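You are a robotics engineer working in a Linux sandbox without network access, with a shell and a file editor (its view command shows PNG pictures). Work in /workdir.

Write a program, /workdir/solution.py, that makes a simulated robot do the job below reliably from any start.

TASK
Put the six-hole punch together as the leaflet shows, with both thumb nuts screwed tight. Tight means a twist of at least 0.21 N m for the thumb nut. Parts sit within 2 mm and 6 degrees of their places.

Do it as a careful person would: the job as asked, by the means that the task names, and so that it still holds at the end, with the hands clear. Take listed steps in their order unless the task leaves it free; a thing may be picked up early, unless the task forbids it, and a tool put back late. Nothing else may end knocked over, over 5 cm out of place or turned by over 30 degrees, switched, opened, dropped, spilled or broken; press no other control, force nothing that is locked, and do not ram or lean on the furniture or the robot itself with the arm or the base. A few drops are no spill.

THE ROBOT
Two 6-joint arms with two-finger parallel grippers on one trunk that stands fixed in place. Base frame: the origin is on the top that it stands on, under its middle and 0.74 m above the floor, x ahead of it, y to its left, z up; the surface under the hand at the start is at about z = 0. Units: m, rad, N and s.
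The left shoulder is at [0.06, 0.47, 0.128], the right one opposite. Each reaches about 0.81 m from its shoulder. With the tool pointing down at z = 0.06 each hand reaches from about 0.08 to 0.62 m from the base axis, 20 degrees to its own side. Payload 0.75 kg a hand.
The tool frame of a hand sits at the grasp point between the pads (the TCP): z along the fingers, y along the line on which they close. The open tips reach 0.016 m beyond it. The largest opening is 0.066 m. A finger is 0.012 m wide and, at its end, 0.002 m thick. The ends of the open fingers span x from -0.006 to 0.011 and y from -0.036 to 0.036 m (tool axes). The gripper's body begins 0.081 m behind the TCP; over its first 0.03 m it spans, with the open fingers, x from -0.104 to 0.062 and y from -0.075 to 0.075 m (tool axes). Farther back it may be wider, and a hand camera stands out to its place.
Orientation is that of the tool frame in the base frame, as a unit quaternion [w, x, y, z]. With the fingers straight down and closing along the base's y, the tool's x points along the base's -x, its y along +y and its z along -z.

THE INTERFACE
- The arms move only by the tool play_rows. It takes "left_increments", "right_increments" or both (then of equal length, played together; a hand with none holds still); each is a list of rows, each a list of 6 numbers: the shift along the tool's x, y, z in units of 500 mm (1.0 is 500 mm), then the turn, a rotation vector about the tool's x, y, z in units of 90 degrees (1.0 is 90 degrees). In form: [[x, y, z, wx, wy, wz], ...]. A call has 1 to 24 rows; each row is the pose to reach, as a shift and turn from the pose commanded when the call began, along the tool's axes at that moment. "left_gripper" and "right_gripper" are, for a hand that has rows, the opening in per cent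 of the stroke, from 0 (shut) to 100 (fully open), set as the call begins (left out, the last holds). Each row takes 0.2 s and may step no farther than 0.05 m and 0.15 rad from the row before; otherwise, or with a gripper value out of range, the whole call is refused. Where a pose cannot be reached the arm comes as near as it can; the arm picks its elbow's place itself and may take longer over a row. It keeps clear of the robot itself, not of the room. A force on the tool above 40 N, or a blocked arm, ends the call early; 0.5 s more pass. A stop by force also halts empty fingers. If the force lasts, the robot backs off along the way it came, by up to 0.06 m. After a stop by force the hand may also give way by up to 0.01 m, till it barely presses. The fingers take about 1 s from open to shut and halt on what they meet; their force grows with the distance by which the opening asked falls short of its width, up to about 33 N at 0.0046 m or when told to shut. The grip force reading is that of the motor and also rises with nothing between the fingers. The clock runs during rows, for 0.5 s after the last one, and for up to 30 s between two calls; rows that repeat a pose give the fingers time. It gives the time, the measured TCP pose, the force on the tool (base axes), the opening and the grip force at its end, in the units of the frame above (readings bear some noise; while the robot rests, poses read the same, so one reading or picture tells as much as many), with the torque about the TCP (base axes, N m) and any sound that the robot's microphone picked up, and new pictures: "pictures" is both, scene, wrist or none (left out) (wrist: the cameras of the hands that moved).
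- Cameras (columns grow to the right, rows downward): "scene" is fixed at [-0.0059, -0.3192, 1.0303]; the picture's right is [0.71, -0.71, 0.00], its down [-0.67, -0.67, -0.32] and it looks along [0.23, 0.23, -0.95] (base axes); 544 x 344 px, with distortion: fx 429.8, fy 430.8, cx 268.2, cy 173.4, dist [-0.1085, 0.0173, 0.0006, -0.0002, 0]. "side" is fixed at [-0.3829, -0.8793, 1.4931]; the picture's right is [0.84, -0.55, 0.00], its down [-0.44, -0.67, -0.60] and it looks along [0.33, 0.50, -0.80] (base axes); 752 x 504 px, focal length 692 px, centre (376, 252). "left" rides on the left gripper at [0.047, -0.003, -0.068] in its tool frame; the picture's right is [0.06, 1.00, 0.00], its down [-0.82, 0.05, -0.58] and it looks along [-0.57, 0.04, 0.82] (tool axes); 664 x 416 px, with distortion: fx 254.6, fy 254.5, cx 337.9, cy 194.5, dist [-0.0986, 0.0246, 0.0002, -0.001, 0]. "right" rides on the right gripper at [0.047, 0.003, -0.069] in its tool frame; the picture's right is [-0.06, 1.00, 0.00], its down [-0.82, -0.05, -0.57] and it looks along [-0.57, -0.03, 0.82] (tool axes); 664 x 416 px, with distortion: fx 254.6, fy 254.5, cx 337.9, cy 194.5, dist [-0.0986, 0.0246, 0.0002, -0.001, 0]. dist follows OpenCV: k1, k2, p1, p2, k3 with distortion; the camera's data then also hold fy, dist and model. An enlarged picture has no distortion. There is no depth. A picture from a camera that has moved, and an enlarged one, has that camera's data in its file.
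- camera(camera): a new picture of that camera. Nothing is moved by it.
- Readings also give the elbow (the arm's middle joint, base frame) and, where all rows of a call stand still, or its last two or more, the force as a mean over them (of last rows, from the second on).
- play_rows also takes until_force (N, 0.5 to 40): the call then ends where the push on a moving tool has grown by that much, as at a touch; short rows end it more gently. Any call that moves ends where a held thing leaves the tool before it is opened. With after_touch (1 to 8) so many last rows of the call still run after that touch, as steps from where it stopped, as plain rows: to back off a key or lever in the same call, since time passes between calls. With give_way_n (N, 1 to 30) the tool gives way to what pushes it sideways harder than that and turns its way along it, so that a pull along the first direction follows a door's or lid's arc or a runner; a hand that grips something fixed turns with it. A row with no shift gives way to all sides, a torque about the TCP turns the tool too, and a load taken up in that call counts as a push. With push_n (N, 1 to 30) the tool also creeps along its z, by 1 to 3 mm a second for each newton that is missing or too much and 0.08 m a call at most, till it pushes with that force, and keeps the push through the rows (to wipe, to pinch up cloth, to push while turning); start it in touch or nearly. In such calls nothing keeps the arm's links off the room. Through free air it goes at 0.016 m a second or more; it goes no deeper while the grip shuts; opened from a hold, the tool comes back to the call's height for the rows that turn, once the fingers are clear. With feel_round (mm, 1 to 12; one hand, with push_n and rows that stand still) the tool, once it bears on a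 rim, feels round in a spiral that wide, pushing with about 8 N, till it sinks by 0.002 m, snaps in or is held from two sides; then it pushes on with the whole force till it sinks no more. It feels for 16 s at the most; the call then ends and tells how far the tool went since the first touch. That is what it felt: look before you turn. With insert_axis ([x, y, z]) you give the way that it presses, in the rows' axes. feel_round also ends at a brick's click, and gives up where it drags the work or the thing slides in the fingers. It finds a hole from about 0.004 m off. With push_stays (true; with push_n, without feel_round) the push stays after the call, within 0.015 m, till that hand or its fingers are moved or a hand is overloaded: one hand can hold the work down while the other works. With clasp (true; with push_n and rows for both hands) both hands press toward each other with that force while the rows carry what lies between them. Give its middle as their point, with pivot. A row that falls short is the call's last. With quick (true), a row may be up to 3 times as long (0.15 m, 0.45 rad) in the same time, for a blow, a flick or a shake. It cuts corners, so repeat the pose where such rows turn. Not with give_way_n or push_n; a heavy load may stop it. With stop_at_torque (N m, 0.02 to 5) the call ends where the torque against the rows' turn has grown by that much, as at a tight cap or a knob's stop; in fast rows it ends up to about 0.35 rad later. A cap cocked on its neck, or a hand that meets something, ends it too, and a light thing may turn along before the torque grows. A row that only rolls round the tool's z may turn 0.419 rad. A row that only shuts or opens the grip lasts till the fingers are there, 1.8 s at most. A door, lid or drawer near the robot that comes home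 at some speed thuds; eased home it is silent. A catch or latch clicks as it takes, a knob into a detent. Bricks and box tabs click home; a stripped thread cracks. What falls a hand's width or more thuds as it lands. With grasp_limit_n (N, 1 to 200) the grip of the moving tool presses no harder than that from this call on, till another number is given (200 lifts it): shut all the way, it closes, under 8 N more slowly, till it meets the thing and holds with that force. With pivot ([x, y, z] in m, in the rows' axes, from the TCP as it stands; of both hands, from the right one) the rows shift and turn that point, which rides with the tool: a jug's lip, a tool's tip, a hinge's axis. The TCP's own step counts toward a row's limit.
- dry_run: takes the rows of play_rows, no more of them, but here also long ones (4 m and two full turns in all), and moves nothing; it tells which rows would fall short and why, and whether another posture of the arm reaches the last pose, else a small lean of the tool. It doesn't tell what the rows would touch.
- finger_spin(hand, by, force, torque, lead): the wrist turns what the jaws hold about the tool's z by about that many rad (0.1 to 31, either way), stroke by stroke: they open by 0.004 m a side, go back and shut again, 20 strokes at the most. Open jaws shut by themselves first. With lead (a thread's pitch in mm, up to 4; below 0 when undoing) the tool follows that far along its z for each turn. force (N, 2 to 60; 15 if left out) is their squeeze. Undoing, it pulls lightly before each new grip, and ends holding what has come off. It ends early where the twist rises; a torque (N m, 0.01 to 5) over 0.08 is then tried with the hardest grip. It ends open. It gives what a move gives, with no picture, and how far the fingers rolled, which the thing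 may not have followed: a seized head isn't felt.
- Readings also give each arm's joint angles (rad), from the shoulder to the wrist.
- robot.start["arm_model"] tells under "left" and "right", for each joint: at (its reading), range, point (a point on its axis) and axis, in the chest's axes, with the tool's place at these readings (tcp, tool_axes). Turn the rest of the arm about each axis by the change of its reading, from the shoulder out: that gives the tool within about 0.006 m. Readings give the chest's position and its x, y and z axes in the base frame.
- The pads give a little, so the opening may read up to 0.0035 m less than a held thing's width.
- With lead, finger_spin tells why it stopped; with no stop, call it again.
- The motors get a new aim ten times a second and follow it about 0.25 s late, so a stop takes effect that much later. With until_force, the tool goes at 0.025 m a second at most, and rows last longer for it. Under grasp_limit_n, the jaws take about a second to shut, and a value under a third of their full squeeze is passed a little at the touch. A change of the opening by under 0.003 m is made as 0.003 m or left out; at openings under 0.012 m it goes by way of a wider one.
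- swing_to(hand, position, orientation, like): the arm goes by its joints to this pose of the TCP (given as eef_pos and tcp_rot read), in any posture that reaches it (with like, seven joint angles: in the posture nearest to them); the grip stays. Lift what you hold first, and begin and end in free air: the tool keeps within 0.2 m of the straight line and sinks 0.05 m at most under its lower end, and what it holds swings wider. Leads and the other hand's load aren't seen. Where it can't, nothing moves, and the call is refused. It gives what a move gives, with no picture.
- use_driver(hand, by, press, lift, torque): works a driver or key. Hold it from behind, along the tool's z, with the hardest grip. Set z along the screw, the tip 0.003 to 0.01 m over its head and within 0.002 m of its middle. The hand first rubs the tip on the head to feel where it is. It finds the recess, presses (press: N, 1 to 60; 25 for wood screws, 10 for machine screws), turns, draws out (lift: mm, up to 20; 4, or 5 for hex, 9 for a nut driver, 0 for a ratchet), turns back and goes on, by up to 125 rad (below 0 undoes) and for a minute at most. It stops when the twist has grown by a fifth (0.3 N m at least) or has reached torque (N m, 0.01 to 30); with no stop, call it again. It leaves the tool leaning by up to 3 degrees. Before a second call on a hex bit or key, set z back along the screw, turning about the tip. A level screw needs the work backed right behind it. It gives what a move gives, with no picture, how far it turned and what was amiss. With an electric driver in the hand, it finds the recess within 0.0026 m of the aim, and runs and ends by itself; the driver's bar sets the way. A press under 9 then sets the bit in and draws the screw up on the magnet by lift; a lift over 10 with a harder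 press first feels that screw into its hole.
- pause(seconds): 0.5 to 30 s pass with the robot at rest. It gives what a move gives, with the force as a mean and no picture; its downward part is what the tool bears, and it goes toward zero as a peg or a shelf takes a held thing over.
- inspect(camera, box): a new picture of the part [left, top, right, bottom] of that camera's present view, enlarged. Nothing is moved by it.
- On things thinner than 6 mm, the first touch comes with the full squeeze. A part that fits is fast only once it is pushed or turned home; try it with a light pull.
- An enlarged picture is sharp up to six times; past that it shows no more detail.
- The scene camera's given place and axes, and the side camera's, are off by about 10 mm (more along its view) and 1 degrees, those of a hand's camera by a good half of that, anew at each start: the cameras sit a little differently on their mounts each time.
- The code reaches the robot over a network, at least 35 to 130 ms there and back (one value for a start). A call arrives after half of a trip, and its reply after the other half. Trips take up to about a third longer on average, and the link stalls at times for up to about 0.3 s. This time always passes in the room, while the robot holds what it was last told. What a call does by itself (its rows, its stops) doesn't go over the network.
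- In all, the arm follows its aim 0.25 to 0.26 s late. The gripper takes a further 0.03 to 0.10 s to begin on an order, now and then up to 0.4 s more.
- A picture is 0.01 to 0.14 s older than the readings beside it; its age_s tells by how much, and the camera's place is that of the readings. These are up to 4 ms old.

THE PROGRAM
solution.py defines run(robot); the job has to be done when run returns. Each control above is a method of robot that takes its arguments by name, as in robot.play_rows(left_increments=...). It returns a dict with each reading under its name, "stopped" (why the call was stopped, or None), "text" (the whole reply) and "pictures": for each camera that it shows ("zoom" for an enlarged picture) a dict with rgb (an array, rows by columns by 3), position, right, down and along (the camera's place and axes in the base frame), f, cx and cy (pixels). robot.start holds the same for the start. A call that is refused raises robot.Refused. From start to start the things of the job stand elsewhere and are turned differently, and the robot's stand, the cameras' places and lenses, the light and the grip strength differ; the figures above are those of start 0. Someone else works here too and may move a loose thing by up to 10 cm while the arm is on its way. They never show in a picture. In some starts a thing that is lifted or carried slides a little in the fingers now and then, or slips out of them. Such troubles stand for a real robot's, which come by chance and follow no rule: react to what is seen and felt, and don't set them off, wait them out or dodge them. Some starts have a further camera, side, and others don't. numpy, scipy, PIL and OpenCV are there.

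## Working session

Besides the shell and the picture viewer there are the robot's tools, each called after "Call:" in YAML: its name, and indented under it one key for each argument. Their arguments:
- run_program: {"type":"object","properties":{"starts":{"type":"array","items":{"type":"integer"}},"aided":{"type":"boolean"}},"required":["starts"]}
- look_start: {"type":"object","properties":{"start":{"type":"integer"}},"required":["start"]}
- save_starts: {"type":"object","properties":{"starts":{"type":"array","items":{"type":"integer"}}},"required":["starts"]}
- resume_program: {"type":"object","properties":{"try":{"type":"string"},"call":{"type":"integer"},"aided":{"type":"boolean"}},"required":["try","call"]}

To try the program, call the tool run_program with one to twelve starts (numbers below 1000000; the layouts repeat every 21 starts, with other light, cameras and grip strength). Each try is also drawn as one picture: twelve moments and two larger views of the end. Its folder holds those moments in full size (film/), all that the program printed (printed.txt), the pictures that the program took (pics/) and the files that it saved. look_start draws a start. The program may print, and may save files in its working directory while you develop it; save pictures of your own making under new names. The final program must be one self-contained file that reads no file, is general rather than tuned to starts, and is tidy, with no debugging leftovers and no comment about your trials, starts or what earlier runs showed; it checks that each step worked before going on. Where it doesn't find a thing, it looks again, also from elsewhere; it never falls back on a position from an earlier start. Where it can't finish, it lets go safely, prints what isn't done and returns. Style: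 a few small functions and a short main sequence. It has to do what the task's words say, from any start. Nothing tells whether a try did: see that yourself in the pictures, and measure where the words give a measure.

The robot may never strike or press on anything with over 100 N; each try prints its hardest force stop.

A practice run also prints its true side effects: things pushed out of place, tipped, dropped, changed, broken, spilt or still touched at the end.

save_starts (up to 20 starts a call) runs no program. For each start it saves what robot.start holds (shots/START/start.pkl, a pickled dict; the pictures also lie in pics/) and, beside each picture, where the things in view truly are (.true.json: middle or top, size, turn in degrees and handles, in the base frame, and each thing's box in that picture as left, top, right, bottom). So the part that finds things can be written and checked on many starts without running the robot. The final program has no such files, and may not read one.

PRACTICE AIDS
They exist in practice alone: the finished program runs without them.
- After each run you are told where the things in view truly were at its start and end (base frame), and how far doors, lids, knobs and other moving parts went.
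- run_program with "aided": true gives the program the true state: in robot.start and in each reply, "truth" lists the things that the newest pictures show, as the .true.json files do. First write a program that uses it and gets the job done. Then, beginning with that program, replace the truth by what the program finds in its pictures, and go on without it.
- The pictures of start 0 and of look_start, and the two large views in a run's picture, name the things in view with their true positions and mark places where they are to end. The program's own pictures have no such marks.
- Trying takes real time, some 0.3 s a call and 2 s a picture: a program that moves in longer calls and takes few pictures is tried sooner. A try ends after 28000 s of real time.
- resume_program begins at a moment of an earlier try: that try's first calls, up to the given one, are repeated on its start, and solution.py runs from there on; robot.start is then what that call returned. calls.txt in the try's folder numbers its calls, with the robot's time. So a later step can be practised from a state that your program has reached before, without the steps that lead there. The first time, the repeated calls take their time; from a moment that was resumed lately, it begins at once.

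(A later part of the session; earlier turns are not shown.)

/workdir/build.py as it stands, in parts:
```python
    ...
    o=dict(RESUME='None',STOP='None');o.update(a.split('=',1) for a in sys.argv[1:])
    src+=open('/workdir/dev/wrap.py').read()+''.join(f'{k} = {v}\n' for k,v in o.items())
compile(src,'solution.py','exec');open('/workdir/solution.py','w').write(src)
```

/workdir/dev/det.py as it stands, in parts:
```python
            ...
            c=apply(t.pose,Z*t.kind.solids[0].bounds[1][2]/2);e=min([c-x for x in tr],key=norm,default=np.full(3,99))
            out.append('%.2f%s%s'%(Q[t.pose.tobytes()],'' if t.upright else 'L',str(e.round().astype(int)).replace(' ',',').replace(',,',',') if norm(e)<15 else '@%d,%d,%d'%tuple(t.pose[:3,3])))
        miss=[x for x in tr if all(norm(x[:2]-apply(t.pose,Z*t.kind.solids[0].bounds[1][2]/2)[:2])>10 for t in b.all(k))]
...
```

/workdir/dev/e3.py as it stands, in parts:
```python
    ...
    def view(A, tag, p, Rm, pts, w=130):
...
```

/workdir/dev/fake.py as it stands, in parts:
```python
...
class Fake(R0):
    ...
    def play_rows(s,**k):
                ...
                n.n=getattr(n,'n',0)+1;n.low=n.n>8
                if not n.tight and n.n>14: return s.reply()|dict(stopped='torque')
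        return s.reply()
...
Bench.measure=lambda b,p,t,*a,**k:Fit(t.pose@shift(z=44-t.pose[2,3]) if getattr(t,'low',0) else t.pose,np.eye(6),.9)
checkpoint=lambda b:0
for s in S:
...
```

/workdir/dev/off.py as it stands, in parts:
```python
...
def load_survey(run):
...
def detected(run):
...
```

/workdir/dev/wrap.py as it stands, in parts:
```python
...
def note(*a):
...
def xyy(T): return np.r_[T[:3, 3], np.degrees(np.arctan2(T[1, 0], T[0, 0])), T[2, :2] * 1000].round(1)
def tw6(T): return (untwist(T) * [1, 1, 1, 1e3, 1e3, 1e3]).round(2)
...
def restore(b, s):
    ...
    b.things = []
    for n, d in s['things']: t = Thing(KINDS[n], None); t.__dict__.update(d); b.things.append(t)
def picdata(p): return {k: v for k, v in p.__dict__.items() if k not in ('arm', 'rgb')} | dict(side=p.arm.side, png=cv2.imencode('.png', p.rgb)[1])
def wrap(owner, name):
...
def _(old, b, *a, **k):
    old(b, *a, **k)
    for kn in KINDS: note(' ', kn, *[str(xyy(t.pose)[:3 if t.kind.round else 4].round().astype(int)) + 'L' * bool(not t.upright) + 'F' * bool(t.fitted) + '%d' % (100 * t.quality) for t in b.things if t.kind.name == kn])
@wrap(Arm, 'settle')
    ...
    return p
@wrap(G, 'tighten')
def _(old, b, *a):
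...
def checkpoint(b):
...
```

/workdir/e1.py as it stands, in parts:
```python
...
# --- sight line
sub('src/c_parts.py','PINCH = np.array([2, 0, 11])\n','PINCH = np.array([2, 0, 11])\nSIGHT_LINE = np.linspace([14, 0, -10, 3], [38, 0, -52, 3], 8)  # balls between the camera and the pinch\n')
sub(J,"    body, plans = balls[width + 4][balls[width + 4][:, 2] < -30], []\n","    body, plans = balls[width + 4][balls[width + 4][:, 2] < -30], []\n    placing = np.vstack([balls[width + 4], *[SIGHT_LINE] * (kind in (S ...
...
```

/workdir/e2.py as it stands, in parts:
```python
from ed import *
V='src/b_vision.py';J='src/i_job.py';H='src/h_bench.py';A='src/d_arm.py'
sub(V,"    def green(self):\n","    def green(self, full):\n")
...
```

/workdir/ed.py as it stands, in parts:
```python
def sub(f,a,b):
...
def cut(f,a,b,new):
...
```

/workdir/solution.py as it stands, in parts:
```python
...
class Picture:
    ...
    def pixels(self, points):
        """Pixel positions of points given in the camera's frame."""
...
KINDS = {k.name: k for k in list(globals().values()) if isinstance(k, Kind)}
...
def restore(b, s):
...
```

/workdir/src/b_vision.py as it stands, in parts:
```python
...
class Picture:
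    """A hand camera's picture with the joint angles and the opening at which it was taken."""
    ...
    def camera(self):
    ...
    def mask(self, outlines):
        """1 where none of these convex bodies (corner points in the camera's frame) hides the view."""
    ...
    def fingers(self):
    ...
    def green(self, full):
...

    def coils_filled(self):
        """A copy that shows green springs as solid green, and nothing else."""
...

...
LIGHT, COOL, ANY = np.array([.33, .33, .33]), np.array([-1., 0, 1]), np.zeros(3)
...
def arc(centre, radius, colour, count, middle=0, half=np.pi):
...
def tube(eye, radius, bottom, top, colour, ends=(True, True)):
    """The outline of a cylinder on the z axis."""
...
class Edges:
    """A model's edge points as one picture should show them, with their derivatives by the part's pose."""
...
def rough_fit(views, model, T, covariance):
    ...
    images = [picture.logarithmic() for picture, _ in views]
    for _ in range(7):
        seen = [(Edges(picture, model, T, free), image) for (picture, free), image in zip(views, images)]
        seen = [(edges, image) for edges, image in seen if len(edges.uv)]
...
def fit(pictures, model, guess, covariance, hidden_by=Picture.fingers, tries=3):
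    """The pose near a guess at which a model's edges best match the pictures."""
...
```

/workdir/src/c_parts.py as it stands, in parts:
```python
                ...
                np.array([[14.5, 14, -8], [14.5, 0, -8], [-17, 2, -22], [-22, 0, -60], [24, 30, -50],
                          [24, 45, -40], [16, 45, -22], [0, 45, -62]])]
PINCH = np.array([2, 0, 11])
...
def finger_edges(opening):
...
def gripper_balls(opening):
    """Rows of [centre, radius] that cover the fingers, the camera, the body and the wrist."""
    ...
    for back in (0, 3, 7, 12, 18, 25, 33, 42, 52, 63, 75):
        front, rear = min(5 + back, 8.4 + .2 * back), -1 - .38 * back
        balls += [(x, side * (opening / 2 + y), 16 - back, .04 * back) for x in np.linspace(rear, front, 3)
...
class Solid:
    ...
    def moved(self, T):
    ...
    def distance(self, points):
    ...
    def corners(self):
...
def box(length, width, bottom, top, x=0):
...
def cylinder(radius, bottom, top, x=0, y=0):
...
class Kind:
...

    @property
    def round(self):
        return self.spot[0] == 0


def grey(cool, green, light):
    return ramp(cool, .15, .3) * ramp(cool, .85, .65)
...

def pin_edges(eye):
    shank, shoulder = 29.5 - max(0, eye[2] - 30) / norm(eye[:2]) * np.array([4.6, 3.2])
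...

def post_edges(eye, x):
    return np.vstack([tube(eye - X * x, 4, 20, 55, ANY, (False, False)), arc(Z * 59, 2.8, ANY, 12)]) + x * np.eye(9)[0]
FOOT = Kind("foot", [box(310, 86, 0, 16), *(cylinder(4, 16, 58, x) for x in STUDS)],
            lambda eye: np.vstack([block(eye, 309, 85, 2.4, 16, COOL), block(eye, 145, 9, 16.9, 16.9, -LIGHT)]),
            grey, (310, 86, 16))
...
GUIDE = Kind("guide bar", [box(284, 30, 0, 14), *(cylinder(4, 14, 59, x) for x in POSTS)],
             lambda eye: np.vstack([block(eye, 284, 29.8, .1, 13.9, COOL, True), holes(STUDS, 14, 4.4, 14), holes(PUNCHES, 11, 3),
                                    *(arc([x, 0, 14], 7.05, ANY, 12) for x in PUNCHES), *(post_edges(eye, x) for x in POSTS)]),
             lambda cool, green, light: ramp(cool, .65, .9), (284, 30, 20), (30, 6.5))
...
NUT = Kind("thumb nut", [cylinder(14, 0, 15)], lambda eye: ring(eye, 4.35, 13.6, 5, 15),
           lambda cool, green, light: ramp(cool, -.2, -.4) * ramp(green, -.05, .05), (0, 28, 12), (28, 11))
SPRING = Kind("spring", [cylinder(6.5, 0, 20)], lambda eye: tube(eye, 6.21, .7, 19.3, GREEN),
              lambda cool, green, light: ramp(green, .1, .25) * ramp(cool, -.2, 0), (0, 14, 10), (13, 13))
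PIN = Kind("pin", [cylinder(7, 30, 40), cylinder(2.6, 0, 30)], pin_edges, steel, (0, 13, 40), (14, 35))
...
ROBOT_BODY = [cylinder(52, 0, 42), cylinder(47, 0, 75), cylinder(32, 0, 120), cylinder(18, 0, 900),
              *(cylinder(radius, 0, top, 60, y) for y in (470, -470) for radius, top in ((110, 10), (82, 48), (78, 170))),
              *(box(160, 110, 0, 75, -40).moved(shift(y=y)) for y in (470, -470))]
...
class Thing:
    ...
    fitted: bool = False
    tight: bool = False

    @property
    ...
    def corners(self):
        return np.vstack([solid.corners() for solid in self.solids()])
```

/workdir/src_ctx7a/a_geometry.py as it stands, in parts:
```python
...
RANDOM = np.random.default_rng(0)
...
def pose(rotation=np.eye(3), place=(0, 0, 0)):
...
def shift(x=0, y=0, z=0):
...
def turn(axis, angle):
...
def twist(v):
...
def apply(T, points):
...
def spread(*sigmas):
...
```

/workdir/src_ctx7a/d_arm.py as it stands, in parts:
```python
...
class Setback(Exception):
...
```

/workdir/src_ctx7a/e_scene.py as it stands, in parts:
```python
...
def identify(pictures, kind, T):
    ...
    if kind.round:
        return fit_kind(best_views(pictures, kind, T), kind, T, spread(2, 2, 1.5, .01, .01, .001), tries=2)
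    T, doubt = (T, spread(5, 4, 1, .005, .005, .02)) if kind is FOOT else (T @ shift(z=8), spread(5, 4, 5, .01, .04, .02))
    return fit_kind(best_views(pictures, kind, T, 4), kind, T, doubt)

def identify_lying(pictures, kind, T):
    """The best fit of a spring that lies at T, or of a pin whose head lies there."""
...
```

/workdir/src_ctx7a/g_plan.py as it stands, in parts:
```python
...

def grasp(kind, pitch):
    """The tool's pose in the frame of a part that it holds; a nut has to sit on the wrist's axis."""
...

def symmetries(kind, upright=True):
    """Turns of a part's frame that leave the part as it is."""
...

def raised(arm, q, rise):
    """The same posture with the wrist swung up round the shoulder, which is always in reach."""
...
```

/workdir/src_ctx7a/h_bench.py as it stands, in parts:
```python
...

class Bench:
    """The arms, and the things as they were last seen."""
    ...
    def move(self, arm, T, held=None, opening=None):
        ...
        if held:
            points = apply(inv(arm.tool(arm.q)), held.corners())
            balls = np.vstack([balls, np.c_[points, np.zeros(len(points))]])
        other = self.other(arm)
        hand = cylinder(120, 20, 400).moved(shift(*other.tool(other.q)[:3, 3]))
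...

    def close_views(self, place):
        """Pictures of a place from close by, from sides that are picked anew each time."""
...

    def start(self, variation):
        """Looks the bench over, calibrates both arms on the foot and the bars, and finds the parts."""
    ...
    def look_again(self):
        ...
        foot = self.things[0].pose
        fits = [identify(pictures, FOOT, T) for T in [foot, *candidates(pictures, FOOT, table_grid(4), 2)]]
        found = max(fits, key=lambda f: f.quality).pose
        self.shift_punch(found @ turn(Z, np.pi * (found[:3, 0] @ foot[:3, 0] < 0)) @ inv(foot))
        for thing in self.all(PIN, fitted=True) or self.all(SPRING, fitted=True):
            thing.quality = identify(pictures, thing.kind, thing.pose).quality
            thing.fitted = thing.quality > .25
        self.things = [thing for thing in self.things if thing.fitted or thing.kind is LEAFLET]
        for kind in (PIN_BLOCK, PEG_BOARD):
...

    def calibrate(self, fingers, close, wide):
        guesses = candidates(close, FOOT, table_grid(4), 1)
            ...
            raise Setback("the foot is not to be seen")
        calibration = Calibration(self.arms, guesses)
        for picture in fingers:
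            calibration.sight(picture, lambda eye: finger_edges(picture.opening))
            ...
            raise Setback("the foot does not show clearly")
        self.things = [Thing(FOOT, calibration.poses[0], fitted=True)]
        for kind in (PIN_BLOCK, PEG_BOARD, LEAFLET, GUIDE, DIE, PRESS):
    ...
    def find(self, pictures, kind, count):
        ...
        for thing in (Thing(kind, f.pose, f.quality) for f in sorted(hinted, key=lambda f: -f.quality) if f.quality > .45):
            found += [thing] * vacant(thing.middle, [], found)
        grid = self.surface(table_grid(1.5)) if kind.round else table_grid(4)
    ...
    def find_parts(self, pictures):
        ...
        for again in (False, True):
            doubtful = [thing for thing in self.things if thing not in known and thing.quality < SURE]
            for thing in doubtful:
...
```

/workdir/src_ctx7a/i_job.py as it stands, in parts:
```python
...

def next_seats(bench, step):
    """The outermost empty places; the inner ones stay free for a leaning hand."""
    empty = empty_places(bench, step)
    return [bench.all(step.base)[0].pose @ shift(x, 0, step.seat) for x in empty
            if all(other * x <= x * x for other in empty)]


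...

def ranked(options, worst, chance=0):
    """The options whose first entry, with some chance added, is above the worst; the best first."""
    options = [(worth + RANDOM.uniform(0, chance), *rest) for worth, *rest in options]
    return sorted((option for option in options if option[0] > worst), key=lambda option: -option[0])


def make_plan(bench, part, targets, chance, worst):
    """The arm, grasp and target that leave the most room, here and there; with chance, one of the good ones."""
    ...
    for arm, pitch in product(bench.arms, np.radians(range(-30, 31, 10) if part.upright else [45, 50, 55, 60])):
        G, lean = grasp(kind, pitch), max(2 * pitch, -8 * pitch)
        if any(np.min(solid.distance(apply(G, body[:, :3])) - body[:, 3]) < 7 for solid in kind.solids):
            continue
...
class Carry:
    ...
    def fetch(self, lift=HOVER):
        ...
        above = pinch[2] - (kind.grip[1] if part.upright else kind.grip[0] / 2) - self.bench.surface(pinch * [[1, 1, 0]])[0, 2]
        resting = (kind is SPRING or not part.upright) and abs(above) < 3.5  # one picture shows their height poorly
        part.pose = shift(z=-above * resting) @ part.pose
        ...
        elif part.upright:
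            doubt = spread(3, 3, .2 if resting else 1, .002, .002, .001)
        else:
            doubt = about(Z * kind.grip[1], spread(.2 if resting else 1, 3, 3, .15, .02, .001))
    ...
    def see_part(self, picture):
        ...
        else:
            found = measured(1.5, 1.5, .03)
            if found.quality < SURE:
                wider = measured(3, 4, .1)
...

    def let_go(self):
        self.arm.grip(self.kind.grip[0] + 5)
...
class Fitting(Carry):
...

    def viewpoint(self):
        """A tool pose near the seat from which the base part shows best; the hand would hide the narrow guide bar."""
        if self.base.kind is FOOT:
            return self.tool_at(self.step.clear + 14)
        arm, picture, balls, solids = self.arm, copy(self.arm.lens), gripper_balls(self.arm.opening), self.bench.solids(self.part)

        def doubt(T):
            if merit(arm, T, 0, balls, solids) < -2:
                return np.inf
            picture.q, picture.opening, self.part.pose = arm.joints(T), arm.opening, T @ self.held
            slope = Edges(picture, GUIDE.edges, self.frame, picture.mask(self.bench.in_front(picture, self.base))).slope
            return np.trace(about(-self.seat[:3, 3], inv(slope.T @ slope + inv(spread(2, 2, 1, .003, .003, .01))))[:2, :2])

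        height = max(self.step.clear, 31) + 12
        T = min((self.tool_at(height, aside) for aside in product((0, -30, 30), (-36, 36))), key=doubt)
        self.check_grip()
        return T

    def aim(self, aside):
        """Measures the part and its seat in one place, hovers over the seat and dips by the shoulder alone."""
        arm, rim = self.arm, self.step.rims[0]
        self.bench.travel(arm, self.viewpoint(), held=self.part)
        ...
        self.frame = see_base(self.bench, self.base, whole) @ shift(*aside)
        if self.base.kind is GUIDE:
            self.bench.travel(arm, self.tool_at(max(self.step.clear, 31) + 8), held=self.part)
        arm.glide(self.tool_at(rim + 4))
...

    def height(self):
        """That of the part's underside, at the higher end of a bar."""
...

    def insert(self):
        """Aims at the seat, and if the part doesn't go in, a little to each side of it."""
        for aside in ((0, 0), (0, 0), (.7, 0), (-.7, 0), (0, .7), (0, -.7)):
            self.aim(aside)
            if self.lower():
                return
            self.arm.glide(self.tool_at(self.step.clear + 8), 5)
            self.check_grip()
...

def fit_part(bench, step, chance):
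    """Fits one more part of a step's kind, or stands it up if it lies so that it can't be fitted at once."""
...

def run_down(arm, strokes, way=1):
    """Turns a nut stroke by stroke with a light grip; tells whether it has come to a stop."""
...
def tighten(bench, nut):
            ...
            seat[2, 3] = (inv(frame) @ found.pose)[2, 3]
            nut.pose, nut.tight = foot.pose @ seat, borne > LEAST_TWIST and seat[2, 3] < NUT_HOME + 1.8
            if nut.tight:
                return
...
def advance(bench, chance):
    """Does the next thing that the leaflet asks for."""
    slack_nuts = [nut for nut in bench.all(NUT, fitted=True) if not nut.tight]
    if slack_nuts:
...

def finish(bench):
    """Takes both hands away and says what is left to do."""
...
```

```bash
cd /workdir; cat > /tmp/e.py <<'E'
from ed import *
# gripper
sub('src/c_parts.py',"[24, 45, -40], [16, 45, -22], [0, 45, -62]])]","[24, 45, -40], [16, 45, -22], [0, 45, -62], [-15, 60, -55]])]")
sub('src/c_parts.py',"front, rear = min(5 + back, 8.4 + .2 * back), -1 - .38 * back","front, rear = 8.4 + .2 * back, min(-4, -1 - .38 * back)")
cut('src/c_parts.py','def pin_edges(','def post_edges(','''def head_edges(eye):
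    return np.vstack([tube(eye, 7, 30, 39.1, ANY), arc(Z * 40, 6.15, ANY, 28 * (eye[2] > 45))])


def below_head(eye):
    """Up to what heights a pin's shank and its shoulder show under its head."""
    return 29.5 - max(0, eye[2] - 30) / norm(eye[:2]) * np.array([4.6, 3.2])


def pin_edges(eye):
    shank, shoulder = below_head(eye)
    return np.vstack([head_edges(eye), tube(eye, 2.6, 0, np.clip(shank, 0, 20), ANY, (shank > 0, False)),
                      tube(eye, 4, 23, max(shoulder, 23), ANY, (False, False))])


''')
sub('src/c_parts.py',"    tight: bool = False\n","    checked: bool = False  # a nut has proved tight, or a spring or a pin has been seen in its seat from the side\n")
sub('src/c_parts.py','''        return np.vstack([solid.corners() for solid in self.solids()])
''','''        return np.vstack([solid.corners() for solid in self.solids()])

    def balls(self, tool):
        """Its corners as balls that ride with a tool."""
        points = apply(inv(tool), self.corners())
        return np.c_[points, np.zeros(len(points))]
''')
sub('src/d_arm.py',"for _ in range(7):\n            before","for _ in range(14):\n            before")
# vision
sub('src/b_vision.py','''    def coils_filled(self):''','''    def green_share(self, body, covers=()):
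        """How much of a convex body (corner points in the base frame) shows green, of what the covers leave free."""
        outline, *covers = (apply(inv(self.camera()), corners) for corners in (body, *covers))
        inside = (1 - self.mask([outline])) * self.mask(self.fingers() + covers)
        return np.mean(self.green(.17)[inside > 0]) if inside.sum() > 100 else np.nan

    def coils_filled(self):''')
# scene
sub('src/e_scene.py','''        return fit_kind(best_views(pictures, kind, T), kind, T, spread(2, 2, 1.5, .01, .01, .001), tries=2)
''','''        return identify_standing(best_views(pictures, kind, T), kind, T)
''')
sub('src/e_scene.py','''def identify_lying(''','''def identify_standing(views, kind, T):
    """The fit of a round part that stands straight, or of one that leans on something if that is clearly better."""
    straight = fit_kind(views, kind, T, spread(2, 2, 1.5, .01, .01, .001), tries=2)
    if not .15 < straight.quality < .75:
        return straight
    leaning = fit_kind(views, kind, T @ shift(z=1.5), about(Z * kind.spot[2], spread(2.5, 2.5, 2, .18, .18, .001)), tries=2)
    return leaning if leaning.quality > max(straight.quality + .12, .5) else straight


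def identify_lying(''')
# plan
cut('src/g_plan.py','def grasp(','def symmetries(','''def grasp(kind, pitch, upright=True):
    """The tool's pose in the frame of a part that it holds, with the fingertips' corners clear of the ground
    that the part stands or lies on; a nut has to sit on the wrist's axis."""
    (width, height), cosine, sine = kind.grip, np.cos(pitch), abs(np.sin(pitch))
    pinch = Z * max(height, .5 + 5 * cosine + 6 * sine) if upright else (1 + 6 * cosine + 5 * sine - width / 2, 0, height)
    return downward(pinch, 0, pitch) @ shift(*-PINCH * [kind is not NUT, 1, 1])


''')
sub('src/g_plan.py','def raised(','''def ranked(options, worst, chance=0):
    """The options whose first entry, with some chance added, is above the worst; the best first."""
    options = [(worth + RANDOM.uniform(0, chance), *rest) for worth, *rest in options]
    return sorted((option for option in options if option[0] > worst), key=lambda option: -option[0])


def raised(''')
cut('src/i_job.py','def ranked(','def make_plan(','')
# bench
sub('src/h_bench.py','''            points = apply(inv(arm.tool(arm.q)), held.corners())
            balls = np.vstack([balls, np.c_[points, np.zeros(len(points))]])
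''','''            balls = np.vstack([balls, held.balls(arm.tool(arm.q))])
''')
cut('src/h_bench.py','    def close_views(','    def start(','''    def easy_views(self, poses):
        """The arms that can take these tool poses with room to spare; the easiest first, with some chance."""
        balls, solids = gripper_balls(66) + [0, 0, 0, 25], self.solids()
        options = ((merit(arm, T, 0, balls, solids) - arm.parked, arm, T) for arm, T in product(self.arms, poses))
        return [option[1:] for option in ranked(options, -6, .5)]

    def close_views(self, place):
        """Pictures of a place from close by, from sides that are picked anew each time."""
        views = self.easy_views([downward(place, *angles) @ shift(84, 0, -125)
                                 for angles in RANDOM.uniform((0, -.3), (2 * np.pi, .4), (24, 2))])
        pictures = []
        for arm, T in sorted(views[:12:4], key=lambda view: view[0].parked):
            self.travel(arm, T, opening=66)
            pictures.append(arm.look(cylinder(70, 0, 20).moved(shift(*place)).corners()))
        return pictures

    def side_view(self, bar):
        """A picture of what stands on a bar, from low down at one side of it."""
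        views = self.easy_views([bar.pose @ downward(Z * 28, side + yaw, pitch) @ shift(140, 0, -55) for side in (-np.pi / 2, np.pi / 2)
                                 for yaw, pitch in RANDOM.uniform((-.4, -.05), (.4, .15), (16, 2))])
        if not views:
            raise Setback(f"no hand can look at the {bar.kind.name} from the side")
        arm, T = views[0]
        self.travel(arm, T, opening=66)
        return arm.look(box(180, 30, 0, 59).moved(bar.pose).corners())

''')
sub('src/h_bench.py','''        for thing in self.all(PIN, fitted=True) or self.all(SPRING, fitted=True):
            thing.quality = identify(pictures, thing.kind, thing.pose).quality
            thing.fitted = thing.quality > .25
''','')
sub('src/h_bench.py',"found += [thing] * vacant(thing.middle, [], found)","found += [thing] * vacant(thing.middle, [], found + self.all(kind))")
sub('src/h_bench.py','''        calibration = Calibration(self.arms, guesses)
''','''        calibration = Calibration(self.arms, guesses)
''')
# job
sub('src/i_job.py','''def next_seats(bench, step):
    """The outermost empty places; the inner ones stay free for a leaning hand."""
    empty = empty_places(bench, step)
    return [bench.all(step.base)[0].pose @ shift(x, 0, step.seat) for x in empty
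            if all(other * x <= x * x for other in empty)]
''','''def next_seats(bench, step, part):
    """The outermost empty places that no other loose part lies on; the inner ones stay free for a leaning hand."""
    base, others = bench.all(step.base)[0].pose, [other for other in bench.all(step.kind, fitted=False) if other is not part]
    empty = [x for x in empty_places(bench, step) if vacant(apply(base, X * x), [], others)]
    return [base @ shift(x, 0, step.seat) for x in empty if all(other * x <= x * x for other in empty)]
''')
sub('src/i_job.py',"        G, lean = grasp(kind, pitch), max(2 * pitch, -8 * pitch)\n",
"        G, lean = grasp(kind, pitch, part.upright), max(2 * pitch, -8 * pitch)\n        lean += 2 * (kind is PIN and .3 < pitch < .8)  # its head would hide its shank from the camera\n")
sub('src/i_job.py',"doubt = spread(3, 3, .2 if resting else 1, .002, .002, .001)\n","lean = .002 if part.pose[2, 2] > .995 else .04\n            doubt = about(Z * kind.grip[1], spread(3, 3, .2 if resting else 1, lean, lean, .001))\n")
sub('src/i_job.py',"resting = (kind is SPRING or not part.upright) and abs(above) < 3.5","resting = (kind is SPRING and part.pose[2, 2] > .995 or not part.upright) and abs(above) < 3.5")
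sub('src/i_job.py','''            found = measured(1.5, 1.5, .03)
''','''            hidden = self.kind is PIN and below_head((inv(self.held) @ self.arm.mount())[:3, 3])[0] < 5
            found = measured(1.5, 1.5, .005 if hidden else .03)
''')
cut('src/i_job.py','    def viewpoint(self):','    def aim(','''    def viewpoint(self):
        """A tool pose near the seat from which the base part shows best; the hand would hide the narrow guide bar."""
        if self.base.kind is FOOT:
            return self.tool_at(self.step.clear + 14)
        arm, picture, solids = self.arm, copy(self.arm.lens), self.bench.solids(self.part)
        balls = np.vstack([gripper_balls(arm.opening), self.part.balls(arm.tool(arm.q))]) + [0, 0, 0, 6]

        def doubt(T):
            if merit(arm, T, 0, balls, solids) < -2:
                return np.inf
            picture.q, picture.opening, self.part.pose = arm.joints(T), arm.opening, T @ self.held
            slope = Edges(picture, GUIDE.edges, self.frame, picture.mask(self.bench.in_front(picture, self.base))).slope
            return np.trace(about(-self.seat[:3, 3], inv(slope.T @ slope + inv(spread(2, 2, 1, .003, .003, .01))))[:2, :2])

        height = max(self.step.clear, 31) + 14
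        moves = [np.zeros(6), *RANDOM.uniform((-45, -45, 0, -.2, -.2, -1.6), (45, 45, 40, .2, .2, 1.6), (150, 6))]
        T = min((self.tool_at(height + move[2], move[:2]) @ twist([0, 0, 0, *move[3:]]) for move in moves), key=doubt)
        self.check_grip()
        return T

''')
sub('src/i_job.py','''        if self.base.kind is GUIDE:
            self.bench.travel(''','''        if self.kind is PIN:
            self.check_spring(whole)
        if self.base.kind is GUIDE:
            self.bench.travel(''')
sub('src/i_job.py','''    def height(self):''','''    def check_spring(self, picture):
        """A pin may only go where its spring still stands."""
        spring = min(self.bench.all(SPRING, fitted=True), key=lambda spring: norm(spring.middle - apply(self.frame, self.seat[:3, 3])))
        share = picture.green_share(spring.corners(), [pin.corners() for pin in self.bench.all(PIN)])
        note("  spring share", float(share))  # DEV
        if share < .08:
            spring.fitted = False
            raise Setback("a spring has left its pocket")

    def height(self):''')
cut('src/i_job.py','def fit_part(','def run_down(','''def choose(bench, step, chance):
    """A loose part of a step's kind on its way to a seat, or to a free spot if it has to be stood up first."""
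    punch = [solid for thing in bench.things if thing.fitted for solid in thing.solids()]
    loose = sorted(bench.all(step.kind, fitted=False),
                   key=lambda part: (min(solid.distance(part.middle) for solid in punch) > 20, part.quality < .5, part.upright))
    for worst, part in product((-6, -20), loose):
        bench.focus = part.middle
        plan = (part.upright or part.kind is PIN) and make_plan(bench, part, next_seats(bench, step, part), chance, worst)
        if plan:
            return Fitting(bench, part, plan, step)
        plan = not part.upright and make_plan(bench, part, free_spots(bench, part), chance, worst)
        if plan:
            return Carry(bench, part, plan)
    raise Setback(f"no {step.kind.name} is to be seen where a hand can take it")


def fit_part(bench, step, chance):
    carry = choose(bench, step, chance)
    try:
        carry.fetch(max(HOVER, step.clear + 8 - step.seat))
        carry.deliver()
    except TROUBLES:
        carry.give_up()
        raise


def shows_seated(picture, part, T):
    """Whether a picture from the side shows a spring's coils in this pose, or a pin's head that hides the upper ones."""
    if part.kind is SPRING:
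        share = picture.green_share(cylinder(6, 5, 13).moved(T).corners())
        note("  side spring", float(share))  # DEV
        return share > .15
    found = fit([picture], head_edges, T, about(Z * 35, spread(.7, .7, 1.5, .01, .01, .001)))
    share = picture.green_share(cylinder(6, 31, 39).moved(T).corners())
    note("  side pin", found.quality, tw6(inv(T) @ found.pose)[:3], float(share))  # DEV
    return found.quality > .4 and seated(found.pose, T, 1.8) and share < .1


def check_row(bench):
    """Looks at the springs and pins from the side, and again from elsewhere if one is not seen in its seat."""
    guide, unseen = bench.all(GUIDE)[0], bench.all(SPRING, fitted=True) + bench.all(PIN, fitted=True)
    for _ in range(3):
        picture = bench.side_view(guide)
        frame = bench.measure(picture, guide, spread(2, 2, 1, .003, .003, .005)).pose
        for part in unseen:
            part.checked = shows_seated(picture, part, frame @ inv(guide.pose) @ part.pose)
        unseen = [part for part in unseen if not part.checked]
        if not unseen:
            return
    for part in unseen:
        part.fitted, bench.focus = False, part.middle
    raise Setback(f"a {unseen[0].kind.name} is not in its seat")


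''')
sub('src/i_job.py','''    def let_go(self):''','''    def deliver(self):
        self.set_down(self.plan.target)

    def let_go(self):''')
sub('src/i_job.py','''    def insert(self):
        """Aims at the seat, and if the part doesn't go in, a little to each side of it."""''','''    def deliver(self):
        """Aims at the seat, and if the part doesn't go in, a little to each side of it."""''')
sub('src/i_job.py','''            if self.lower():
                return
''','''            if self.lower():
                return self.release()
''')
sub('src/i_job.py',"nut.pose, nut.tight = foot.pose","nut.pose, nut.checked = foot.pose")
sub('src/i_job.py',"            if nut.tight:","            if nut.checked:")
cut('src/i_job.py','    slack_nuts = [','def finish(','''    unchecked = [part for part in bench.things if part.kind in (NUT, SPRING, PIN) and part.fitted and not part.checked]
    if not unchecked:
        fit_part(bench, undone(bench)[0], chance)
    elif unchecked[0].kind is NUT:
        tighten(bench, unchecked[0])
    else:
        check_row(bench)


''')
sub('src/i_job.py',"if not nut.tight]","if not nut.checked]")
sub('dev/fake.py',"not n.tight","not n.checked")
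sub('dev/fake.py',"checkpoint=lambda b:0","checkpoint=lambda b:0;shows_seated=lambda *a:True;Picture.green_share=lambda *a:1")
sub('dev/wrap.py',"t.__dict__.update(d); b.things","t.__dict__.update(d); t.checked = d.get('checked', d.get('tight')); b.things")
E
PYTHONPATH=. python3 /tmp/e.py; python3 build.py; export OMP_NUM_THREADS=1; timeout 400 python3 dev/fake.py 009_start16 009_start3
```

```text
The punch is put together.
time 1254 calls 706 cpu 47
-4.34 0.62 2.86 4.02 5.66 5.22 3.13 4.93 3.84 0.03 0.99 0.23 -1.84 2.48 3.2 2.53 3.07 2.6 3.33
The punch is put together.
time 1311 calls 747 cpu 42
-1.1 3.01 2.89 -3.03 5.81 5.38 2.62 4.37 4.75 2.8 0.23 -0.78 4.33 3.16 3.27 3.29 2.19 1.79 2.4 3.04
```

```bash
cd /workdir; ls runs/015_start32/pics | sed -n '1,8p;40,64p' | tr '\n' ' '; head -50 runs/015_start32/calls.txt | cut -c1-100 | tail -22; head -12 runs/015_start32/log.txt | cut -c1-200; cat dev/s16.py
```

```text
000_left.json 000_left.png 000_right.json 000_right.png 000_scene.json 000_scene.png 000_side.json 000_side.png 033_zoom.png 034_zoom.json 034_zoom.png 038_left.json 038_left.png 040_left.json 040_left.png 043_left.json 043_left.png 045_left.json 045_left.png 048_left.json 048_left.png 050_left.json 050_left.png 053_left.json 053_left.png 055_left.json 055_left.png 059_zoom.json 059_zoom.png 062_zoom.json 062_zoom.png 064_zoom.json 064_zoom.png 29 36.5 s inspect
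30 39.4 s play_rows
31 40.2 s swing_to
32 40.3 s camera
33 43.7 s play_rows
34 43.8 s camera
35 47.0 s play_rows
36 47.1 s camera
37 51.1 s play_rows
38 51.2 s camera
39 55.0 s play_rows
40 55.1 s camera
41 58.5 s play_rows
42 58.6 s camera
43 61.7 s play_rows
44 61.8 s camera
45 65.5 s play_rows
46 65.6 s camera
47 70.8 s play_rows
48 74.7 s play_rows
49 74.8 s inspect
50 77.8 s play_rows
  90 SETBACK the foot does not show clearly 
 180 SETBACK the foot does not show clearly 
 270 SETBACK the foot does not show clearly 
 359 SETBACK the foot does not show clearly 
 449 cal left [  38.34   -8.91    1.66 -115.38   -0.13   -4.92   -2.24    1.44    5.11   -6.13   -4.34   -3.24    0.45    1.36    1.75   -8.47    5.8     0.38] 18
 449 cal right [ 25.43   1.31  -0.51 -72.36 -20.55 -64.1    1.16   3.21   4.96  -1.44   2.78   3.16  -0.53  -1.4   -1.19  -0.02  -4.7    0.25] 18
 457   foot [152  -5   0  90]F100
 457   die plate [240  -4  13 -90]91
 457   guide bar [298  -4  13 -90]82
 457   press bar [353  -4  13 -90]77
 457   spacer collar [403 140   2]92 [ -58 -169   -1]79
 457   thumb nut [ -63 -237   -2]84 [467  46   1]79
exec(open('/workdir/solution.py').read());exec(open('/workdir/dev/off.py').read())
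for run in sys.argv[1:]:
    b,(fi,cl,wi)=load_survey(run)
    for a in b.arms: a.errors=np.zeros(18)
    c=Calibration(b.arms,candidates(cl,FOOT,table_grid(4),1));s='%s %s '%(run,xyy(c.poses[0])[:4])
    for p in fi: s+='f' if c.sight(p,lambda eye: finger_edges(p.opening)) else '-';c.adjust()
    for p in cl:
        s+=p.arm.side[0] if c.sight(p,FOOT.edges,0) else '-';c.adjust()
    print(s,xyy(c.poses[0])[:4])
```

```bash
cd /workdir; cat > dev/s21.py <<'E'
# rebuild the close pictures of failed surveys
exec(open('/workdir/dev/mv.py').read().split("if __name__")[0])
def surveys(run):
    b,(fi,cl,wi)=load_survey(run);M=list(moves(run));calls=[l.split() for l in open(f'/workdir/runs/{run}/calls.txt') if l[0].isdigit()]
    cams=[int(c[0]) for c in calls if c[3]=='camera'];F=sorted(glob.glob(f'/workdir/runs/{run}/pics/*_left.png')+glob.glob(f'/workdir/runs/{run}/pics/*_right.png'),key=lambda f:int(os.path.basename(f).split('_')[0]))[2:]
    P=[]
    for c,f in zip(cams,F):
        side='left' if 'left' in f else 'right';m=[m for m in M if m[0]<c and m[1]==side][-1]
        p=copy([p for p in cl if p.arm.side==side][0]);p.rgb=cv2.imread(f)[:,:,::-1].copy();p.q=m[5];p.ok=m[0]==c-1;P.append(p)
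    return b,fi,P
if __name__=='__main__':
  b,fi,P=surveys('015_start32')
  for k in range(5):
    cl=P[16*k:16*k+16]
    for a in b.arms: a.errors=np.zeros(18)
    C=candidates(cl,FOOT,table_grid(4),3)
    c=Calibration(b.arms,C[:1]);s='%s '%[xyy(T)[[0,1,3]] for T in C]
    for p in fi: s+='f' if c.sight(p,lambda eye: finger_edges(p.opening)) else '-';c.adjust()
    for p in cl:
        s+=p.arm.side[0] if c.sight(p,FOOT.edges,0) else '-';c.adjust()
    print(s,xyy(c.poses[0])[:4],sum(p.ok for p in cl))
E
export OMP_NUM_THREADS=1; python3 dev/s21.py
```

```text
[array([158., 520., -90.]), array([150. ,   4. ,  78.2]), array([-66., -32., -90.])] ffffff---------------- [158. 520.   0. -90.] 15
[array([506. , 548. , -21.6]), array([-66., -36., -90.]), array([158., 524., -90.])] ffffff---------------- [506.  548.    0.  -21.6] 15
[array([ 54. , 528. ,  -8.7]), array([150. ,   0. ,  78.2]), array([-110. ,   16. ,    0.6])] ffffff---------------- [ 54.  528.    0.   -8.7] 16
[array([ 50. , 536. , -14.2]), array([154., 512., -90.]), array([-110. ,    0. ,    9.8])] ffffff---------------- [ 50.  536.    0.  -14.2] 16
[array([150. ,   4. ,  78.2]), array([ 54., 520.,  -5.]), array([-70.,  92., -90.])] ffffffllll-lllrrrr-rrr [151.2  -4.5   0.   90.1] 16
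```

```bash
cd /workdir; cat > /tmp/e.py <<'E'
from ed import *
sub('src/h_bench.py','''class Bench:''','''def foot_guesses(pictures):
    """Where the foot may be; the robot's own bases are as grey as it is."""
    return [T for T in candidates(pictures, FOOT, table_grid(4), 10)
            if all(solid.distance(T[:3, 3] + 5 * Z) > 35 for solid in ROBOT_BODY)][:3]


class Bench:''')
sub('src/h_bench.py',"[foot, *candidates(pictures, FOOT, table_grid(4), 2)]","[foot, *foot_guesses(pictures)]")
cut('src/h_bench.py','    def calibrate(','        self.things = [Thing(FOOT','''    def calibrate_on_foot(self, fingers, close):
        for guess in foot_guesses(close):
            for arm in self.arms:
                arm.errors = np.zeros(18)
            calibration = Calibration(self.arms, [guess])
            for picture in fingers:
                calibration.sight(picture, lambda eye: finger_edges(picture.opening))
                calibration.adjust()
            for picture in close:
                calibration.sight(picture, FOOT.edges, 0)
                calibration.adjust()
            if all(sum(s[0].arm is arm and s[1] == 0 for s in calibration.sightings) >= 3 for arm in self.arms):
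                return calibration
        raise Setback("the foot does not show clearly")

    def calibrate(self, fingers, close, wide):
        """Calibrates on the foot alone, and then once more on all large things that show."""
        calibration = self.calibrate_on_foot(fingers, close)
''')
E
PYTHONPATH=. python3 /tmp/e.py; python3 build.py; export OMP_NUM_THREADS=1
cat > dev/s22.py <<'E'
exec(open('/workdir/dev/s21.py').read().split("if __name__")[0])
b,fi,P=surveys('015_start32')
for k in range(5):
    cl=P[16*k:16*k+16]
    for a in b.arms: a.errors=np.zeros(18)
    g=[xyy(T)[[0,1,3]] for T in foot_guesses(cl)];c=b.calibrate_on_foot(fi,cl);print(g,len(c.sightings),xyy(c.poses[0]))
E
python3 dev/s22.py & (RE=1 timeout 550 python3 dev/det.py 015_start40 015_start36 015_start29 014_start19 015_start24 015_start22); wait
```

```text
== 015_start40 18s 15s
  collar 0.91[,1,-3,1] 0.90@156,-318,6  
  mb nut 0.89@430,82,0 0.81@169,-381,5  
  spring 0.94[,2,-3,-1] 0.93[,1,-2,0] 0.90[,2,-3,1] 0.83[,2,-2,1] 0.82[,3,-2,2] 0.52L[,2,-3,0]  
  pin 0.76[-1,-1,0] 0.74[,0,-2,0] 0.74[-1,-2,0] 0.72@76,-229,2 0.65[-1,-2,0] 0.61[,2,-2,2]  
== 015_start36 18s 11s
  collar 0.92@355,-255,0 0.85[,0,-3,1]  
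  mb nut 0.92@374,174,-1 0.92@87,-186,-1  
  spring 0.94[,0,-2,0] 0.94[-1,-1,-1] 0.93[-1,-1,-1] 0.89[,0,-1,-1] 0.86@93,-12,-1 0.66L[,0,-1,-2]  
  pin 0.76[,4,-2,1] 0.74[2,0,2] 0.74[,3,-3,0] 0.73[,2,-1,0] 0.72[,1,-1,1] 0.66[1,0,0]  
== 015_start29 19s 14s
  collar 0.86[,1,-1,0] 0.83@187,-491,0  
  mb nut 0.87@362,231,0 0.87@346,-414,0  
  spring 0.94[0,2,0] 0.92[1,2,1] 0.90[-2,0,0] 0.90[0,3,0] 0.78[-1,1,0] 0.48[2,6,4]  
  pin 0.71[5,4,2] 0.71[,4,-1,0] 0.70[6,2,0] 0.69[4,3,1] 0.67@99,-332,0 0.62[,2,-1,0]  
== 014_start19 26s 16s
  collar 0.93@157,-318,6 0.91[,1,-3,1]  
  mb nut 0.87@432,82,-2 0.67L@172,-372,10  rej 0.59
  spring 0.90[,3,-2,0] 0.88[,3,-2,2] 0.84[,3,-1,-3] 0.79[,2,-1,0] 0.79[,4,-3,-4] 0.37L[,3,-1,1]  
  pin 0.77[,0,-1,1] 0.75[,1,-2,0] 0.72[,0,-2,-1] 0.69@76,-228,0 0.69[,2,-1,1] 0.64[,0,-1,0]  
== 015_start24 19s 17s
  collar 0.85@17,-292,1 0.83[1,1,2]  
  mb nut 0.90@306,416,0 0.90@310,-217,0  
  spring 0.80[0,1,1] 0.73[,2,-1,-3] 0.73[,1,-1,-1] 0.69[,0,1,-2] 0.65[,0,-2,-2] 0.52L[,1,-2,-1]  rej 0.35
  pin 0.80[-3,-2,-1] 0.76[-6,0,2] 0.74[-2,-1,0] 0.73[-1,0,1] 0.69@342,-292,0 0.67[-2,1,2]  
== 015_start22 19s 15s
  collar 0.92@79,-211,1 0.91[,5,-6,3]  
  mb nut 0.90@277,414,0 0.89@371,-230,0  
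  spring 0.94[,5,-2,1] 0.87[,6,-5,0] 0.86[,4,-2,2] 0.82[,5,-5,-1] 0.64[,3,-6,0] 0.55[,4,-5,0]  
  pin 0.76[,2,-1,1] 0.72[,3,-2,1] 0.68@367,-163,1 0.65[,3,-4,1] 0.64[,2,-4,1] 0.61[,2,-5,1]  Traceback (most recent call last):
  File "/workdir/dev/s22.py", line 1, in <module>
    exec(open('/workdir/dev/s21.py').read().split("if __name__")[0])
    ~~~~^^^^^^^^^^^^^^^^^^^^^^^^^^^^^^^^^^^^^^^^^^^^^^^^^^^^^^^^^^^^
  File "<string>", line 2
    exec(open('/workdir/dev/mv.py').read().split("
                                                 ^
SyntaxError: unterminated string literal (detected at line 2)
```

```bash
cd /workdir; sed -i "1s/.*/exec(open('\/workdir\/dev\/s21.py').read().rsplit('if __name__',1)[0])/" dev/s22.py; cat > dev/s23.py <<'E'
# s23.py run:kind:index ... : crops of detected things in their best views
exec(open('/workdir/solution.py').read());exec(open('/workdir/dev/off.py').read())
rows=[]
for a in sys.argv[1:]:
    run,kn,i=a.split(':');b,(fi,cl,wi)=load_survey(run);restore(b,detected(run));k=[k for n,k in KINDS.items() if kn in n][0];t=b.all(k)[int(i)]
    print(a,xyy(t.pose),t.pose[:3,2],t.quality);row=[]
    for p in best_views(wi,k,t.pose,3):
        uv=p.pixels(apply(inv(p.camera()),t.middle));im=p.rgb[:,:,::-1].copy();K=4;M=np.array([[K,0,110-K*uv[0]],[0,K,110-K*uv[1]]]);im=cv2.warpAffine(im,M,(220,220),flags=cv2.INTER_CUBIC);im2=im.copy()
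        for e in Edges(p,k.edges,t.pose,p.mask(p.fingers())).uv: cv2.circle(im2,tuple(np.rint(M@[*e,1]).astype(int)),1,(0,0,255),-1)
        row+=[im,im2]
    rows.append(np.hstack(row+[row[0]*0]*(6-len(row))))
cv2.imwrite('/workdir/v/a.png',np.vstack(rows))
E
export OMP_NUM_THREADS=1; python3 dev/s22.py & python3 dev/s23.py 015_start40:nut:1 014_start19:nut:1 015_start29:spring:5 015_start22:spring:5; wait
```

```text
015_start40:nut:1 [ 169.1 -381.3    5.4    0.1   -5.4  594.2] [ 0.01 -0.59  0.8 ] 0.8108108108108109
014_start19:nut:1 [ 172.2 -372.6   10.1    0.6  -22.3  770.7] [ 0.02 -0.77  0.64] 0.6698113207547169
015_start29:spring:5 [518.5  -6.    3.9   0.   -2.2   3.5] [ 0. -0.  1.] 0.47706422018348627
015_start22:spring:5 [530.7  21.6  -0.1   0.    4.1  -1.4] [-0.  0.  1.] 0.5524475524475524
[array([150. ,   4. ,  78.2]), array([ -98. , -268. ,   70.8]), array([-102. ,   84. ,  -30.9])] 21 [152.   -4.3   0.   90.4   0.3  -0.2]
[array([506. , 548. , -21.6]), array([150. ,   0. ,  76.3]), array([ -46. , -316. ,   26.4])] 20 [151.3  -4.9   0.   90.3   0.2  -0.2]
[array([150. ,   0. ,  78.2]), array([-110. ,   16. ,    0.6]), array([-86. , 116. , -80.8])] 20 [150.4  -4.9  -0.   90.3   0.2  -0.1]
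[array([-110. ,    0. ,    9.8]), array([-90. , 116. , -78.9]), array([134. ,   4. ,  87.4])] 21 [151.6  -4.7   0.   90.1   0.3  -0.3]
[array([150. ,   4. ,  78.2]), array([-70.,  92., -90.]), array([-110. ,   16. ,    0.6])] 20 [151.1  -4.5   0.   90.1   0.3  -0.1]
```

View /workdir/v/a.png

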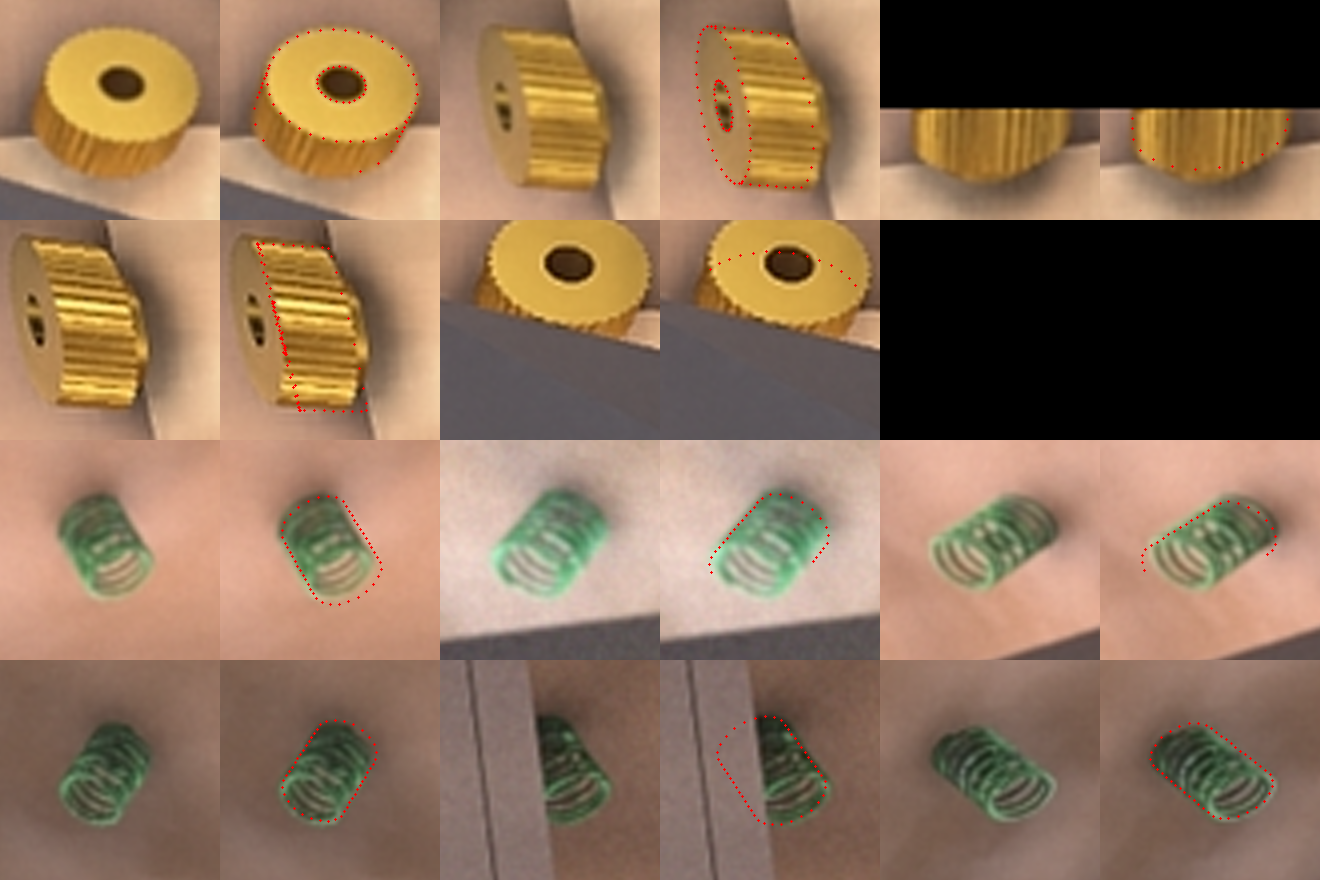

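```bash
cd /workdir; cat > /tmp/e.py <<'E'
from ed import *
cut('src/e_scene.py','    if not .15 < straight.quality','def identify_lying(','''    if not .15 < straight.quality < .7:
        return straight
    middle = Z * kind.spot[2] / 2
    poses = [T @ shift(*middle + Z) @ turn(axis, .25) @ shift(*-middle) for axis in (X, Y, -X, -Y)]
    fits = [fit_kind(views, kind, L, about(middle, spread(2, 2, 2, .16, .16, .001)), tries=1) for L in poses]
    leaning = max(fits, key=lambda f: f.quality * (f.pose[2, 2] > .72))
    return leaning if leaning.quality > max(straight.quality + .12, .5) else straight


''')
sub('src/c_parts.py','''    @property
    def middle(self):''','''    @property
    def leaning(self):
        return self.kind.round and self.upright and self.pose[2, 2] < .995

    @property
    def middle(self):''')
sub('src/h_bench.py',"if thing not in known and thing.quality < SURE]","if thing not in known and (thing.quality < SURE or thing.leaning)]")
sub('src/i_job.py',"lean = .002 if part.pose[2, 2] > .995 else .04","lean = .04 if part.leaning else .002")
sub('src/i_job.py',"(kind is SPRING and part.pose[2, 2] > .995 or not part.upright)","(kind is SPRING and not part.leaning or not part.upright)")
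sub('dev/wrap.py',"'L' * bool(not t.upright)","'L' * bool(not t.upright) + 'T' * bool(t.leaning)")
sub('dev/det.py',"'' if t.upright else 'L'","'T' if t.leaning else '' if t.upright else 'L'")
sub('dev/wrap.py',"@wrap(G, 'tighten')","""@wrap(G, 'check_row')
def _(old, b, *a):
    checkpoint(b); note('ROW'); return old(b, *a)
@wrap(G, 'tighten')""")
E
PYTHONPATH=. python3 /tmp/e.py; python3 build.py; export OMP_NUM_THREADS=1
(timeout 550 python3 dev/det.py 014_start19 015_start40 015_start25 015_start30 015_start31 > v/d1.txt) & timeout 550 python3 dev/det.py 015_start33 015_start38 015_start56 013_start16 014_start11 > v/d2.txt; wait; cat v/d1.txt v/d2.txt | sed -E 's/\[[-0-9,]*\]//g'
```

```text
== 014_start19 0s 19s
  collar 0.93@157,-318,6 0.91  
  mb nut 0.87@432,82,-2 0.82T@170,-380,5  
  spring 0.90 0.88 0.84 0.79 0.79 0.37L  
  pin 0.77 0.74 0.72 0.69@76,-228,0 0.68 0.64  
== 015_start40 0s 18s
  collar 0.91 0.90@156,-318,6  
  mb nut 0.89@430,82,0 0.83T@169,-381,5  
  spring 0.94 0.93 0.90 0.83 0.82 0.50L  
  pin 0.78 0.75 0.74 0.71@76,-229,2 0.65 0.61  
== 015_start25 17s 11s
  collar 0.92 0.88@358,-154,2  
  mb nut 0.94@52,330,0 0.90@40,-172,0  
  spring 0.93 0.90 0.88 0.87 0.83 0.81  
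  pin 0.83 0.72 0.71@221,-75,0 0.70 0.67 0.62  
== 015_start30 18s 10s
  collar 0.92@187,-227,6 0.89  
  mb nut 0.93@386,-186,1 0.81@109,244,5  
  spring 0.94 0.92 0.88 0.87 0.84 0.82  
  pin 0.79 0.73@349,-331,1 0.70 0.69 0.67 0.66  
== 015_start31 19s 42s
  collar 0.92 0.89@92,-177,1  
  mb nut 0.91@373,-185,0 0.87@339,248,0  
  spring 0.94 0.86 0.84 0.82 0.79 0.71T  
  pin 0.76 0.75 0.74 0.66 0.65 0.58@159,-117,0  rej 0.44
== 015_start33 19s 18s
  collar 0.94@491,33,1 0.92 MISS [array([416., 254.,   4.])] 
  mb nut 0.92@337,-129,0 0.91T@327,277,3  
  spring 0.94 0.94 0.93 0.89 0.87 0.85 MISS [array([366., 250.,  10.]), array([105., 233.,  10.]), array([ 66., 197.,  10.]), array([ 67., 306.,  10.]), array([119.,  90.,  10.])] 
  pin 0.81 0.77 0.71 0.71@377,-212,0 0.66 0.68T  rej 0.30
== 015_start38 18s 56s
  collar 0.93 0.88@68,-116,1  
  mb nut 0.86@361,-397,0 0.86@187,365,-2  
  spring 0.94 0.94 0.94 0.94 0.94 0.85  
  pin 0.75 0.74 0.73@30,-273,1 0.66 0.62 0.58  rej 0.46
== 015_start56 18s 10s
  collar 0.94@387,-231,3 0.93  
  mb nut 0.91@355,349,0 0.88@227,-369,0  
  spring 0.94 0.92 0.87 0.87 0.86 0.83@108,44,0  
  pin 0.77 0.75 0.74 0.72 0.71 0.69  
== 013_start16 17s 17s
  collar 0.91@81,-265,0 0.90  
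  mb nut 0.90@273,361,0 0.88@16,-122,0  
  spring 0.94 0.93 0.92 0.83 0.82 0.77  
  pin 0.81L 0.80@75,-134,1 0.78 0.75 0.70 0.77T  rej 0.37
== 014_start11 18s 71s
  collar 0.91 0.76@-56,-168,0  
  mb nut 0.83@468,45,0 0.81@-62,-236,-1  
  spring 0.94@46,91,0 0.90 0.83 0.81 0.78 0.54L  
  pin 0.78 0.75 0.73 0.73 0.70 0.58  rej 0.53
```

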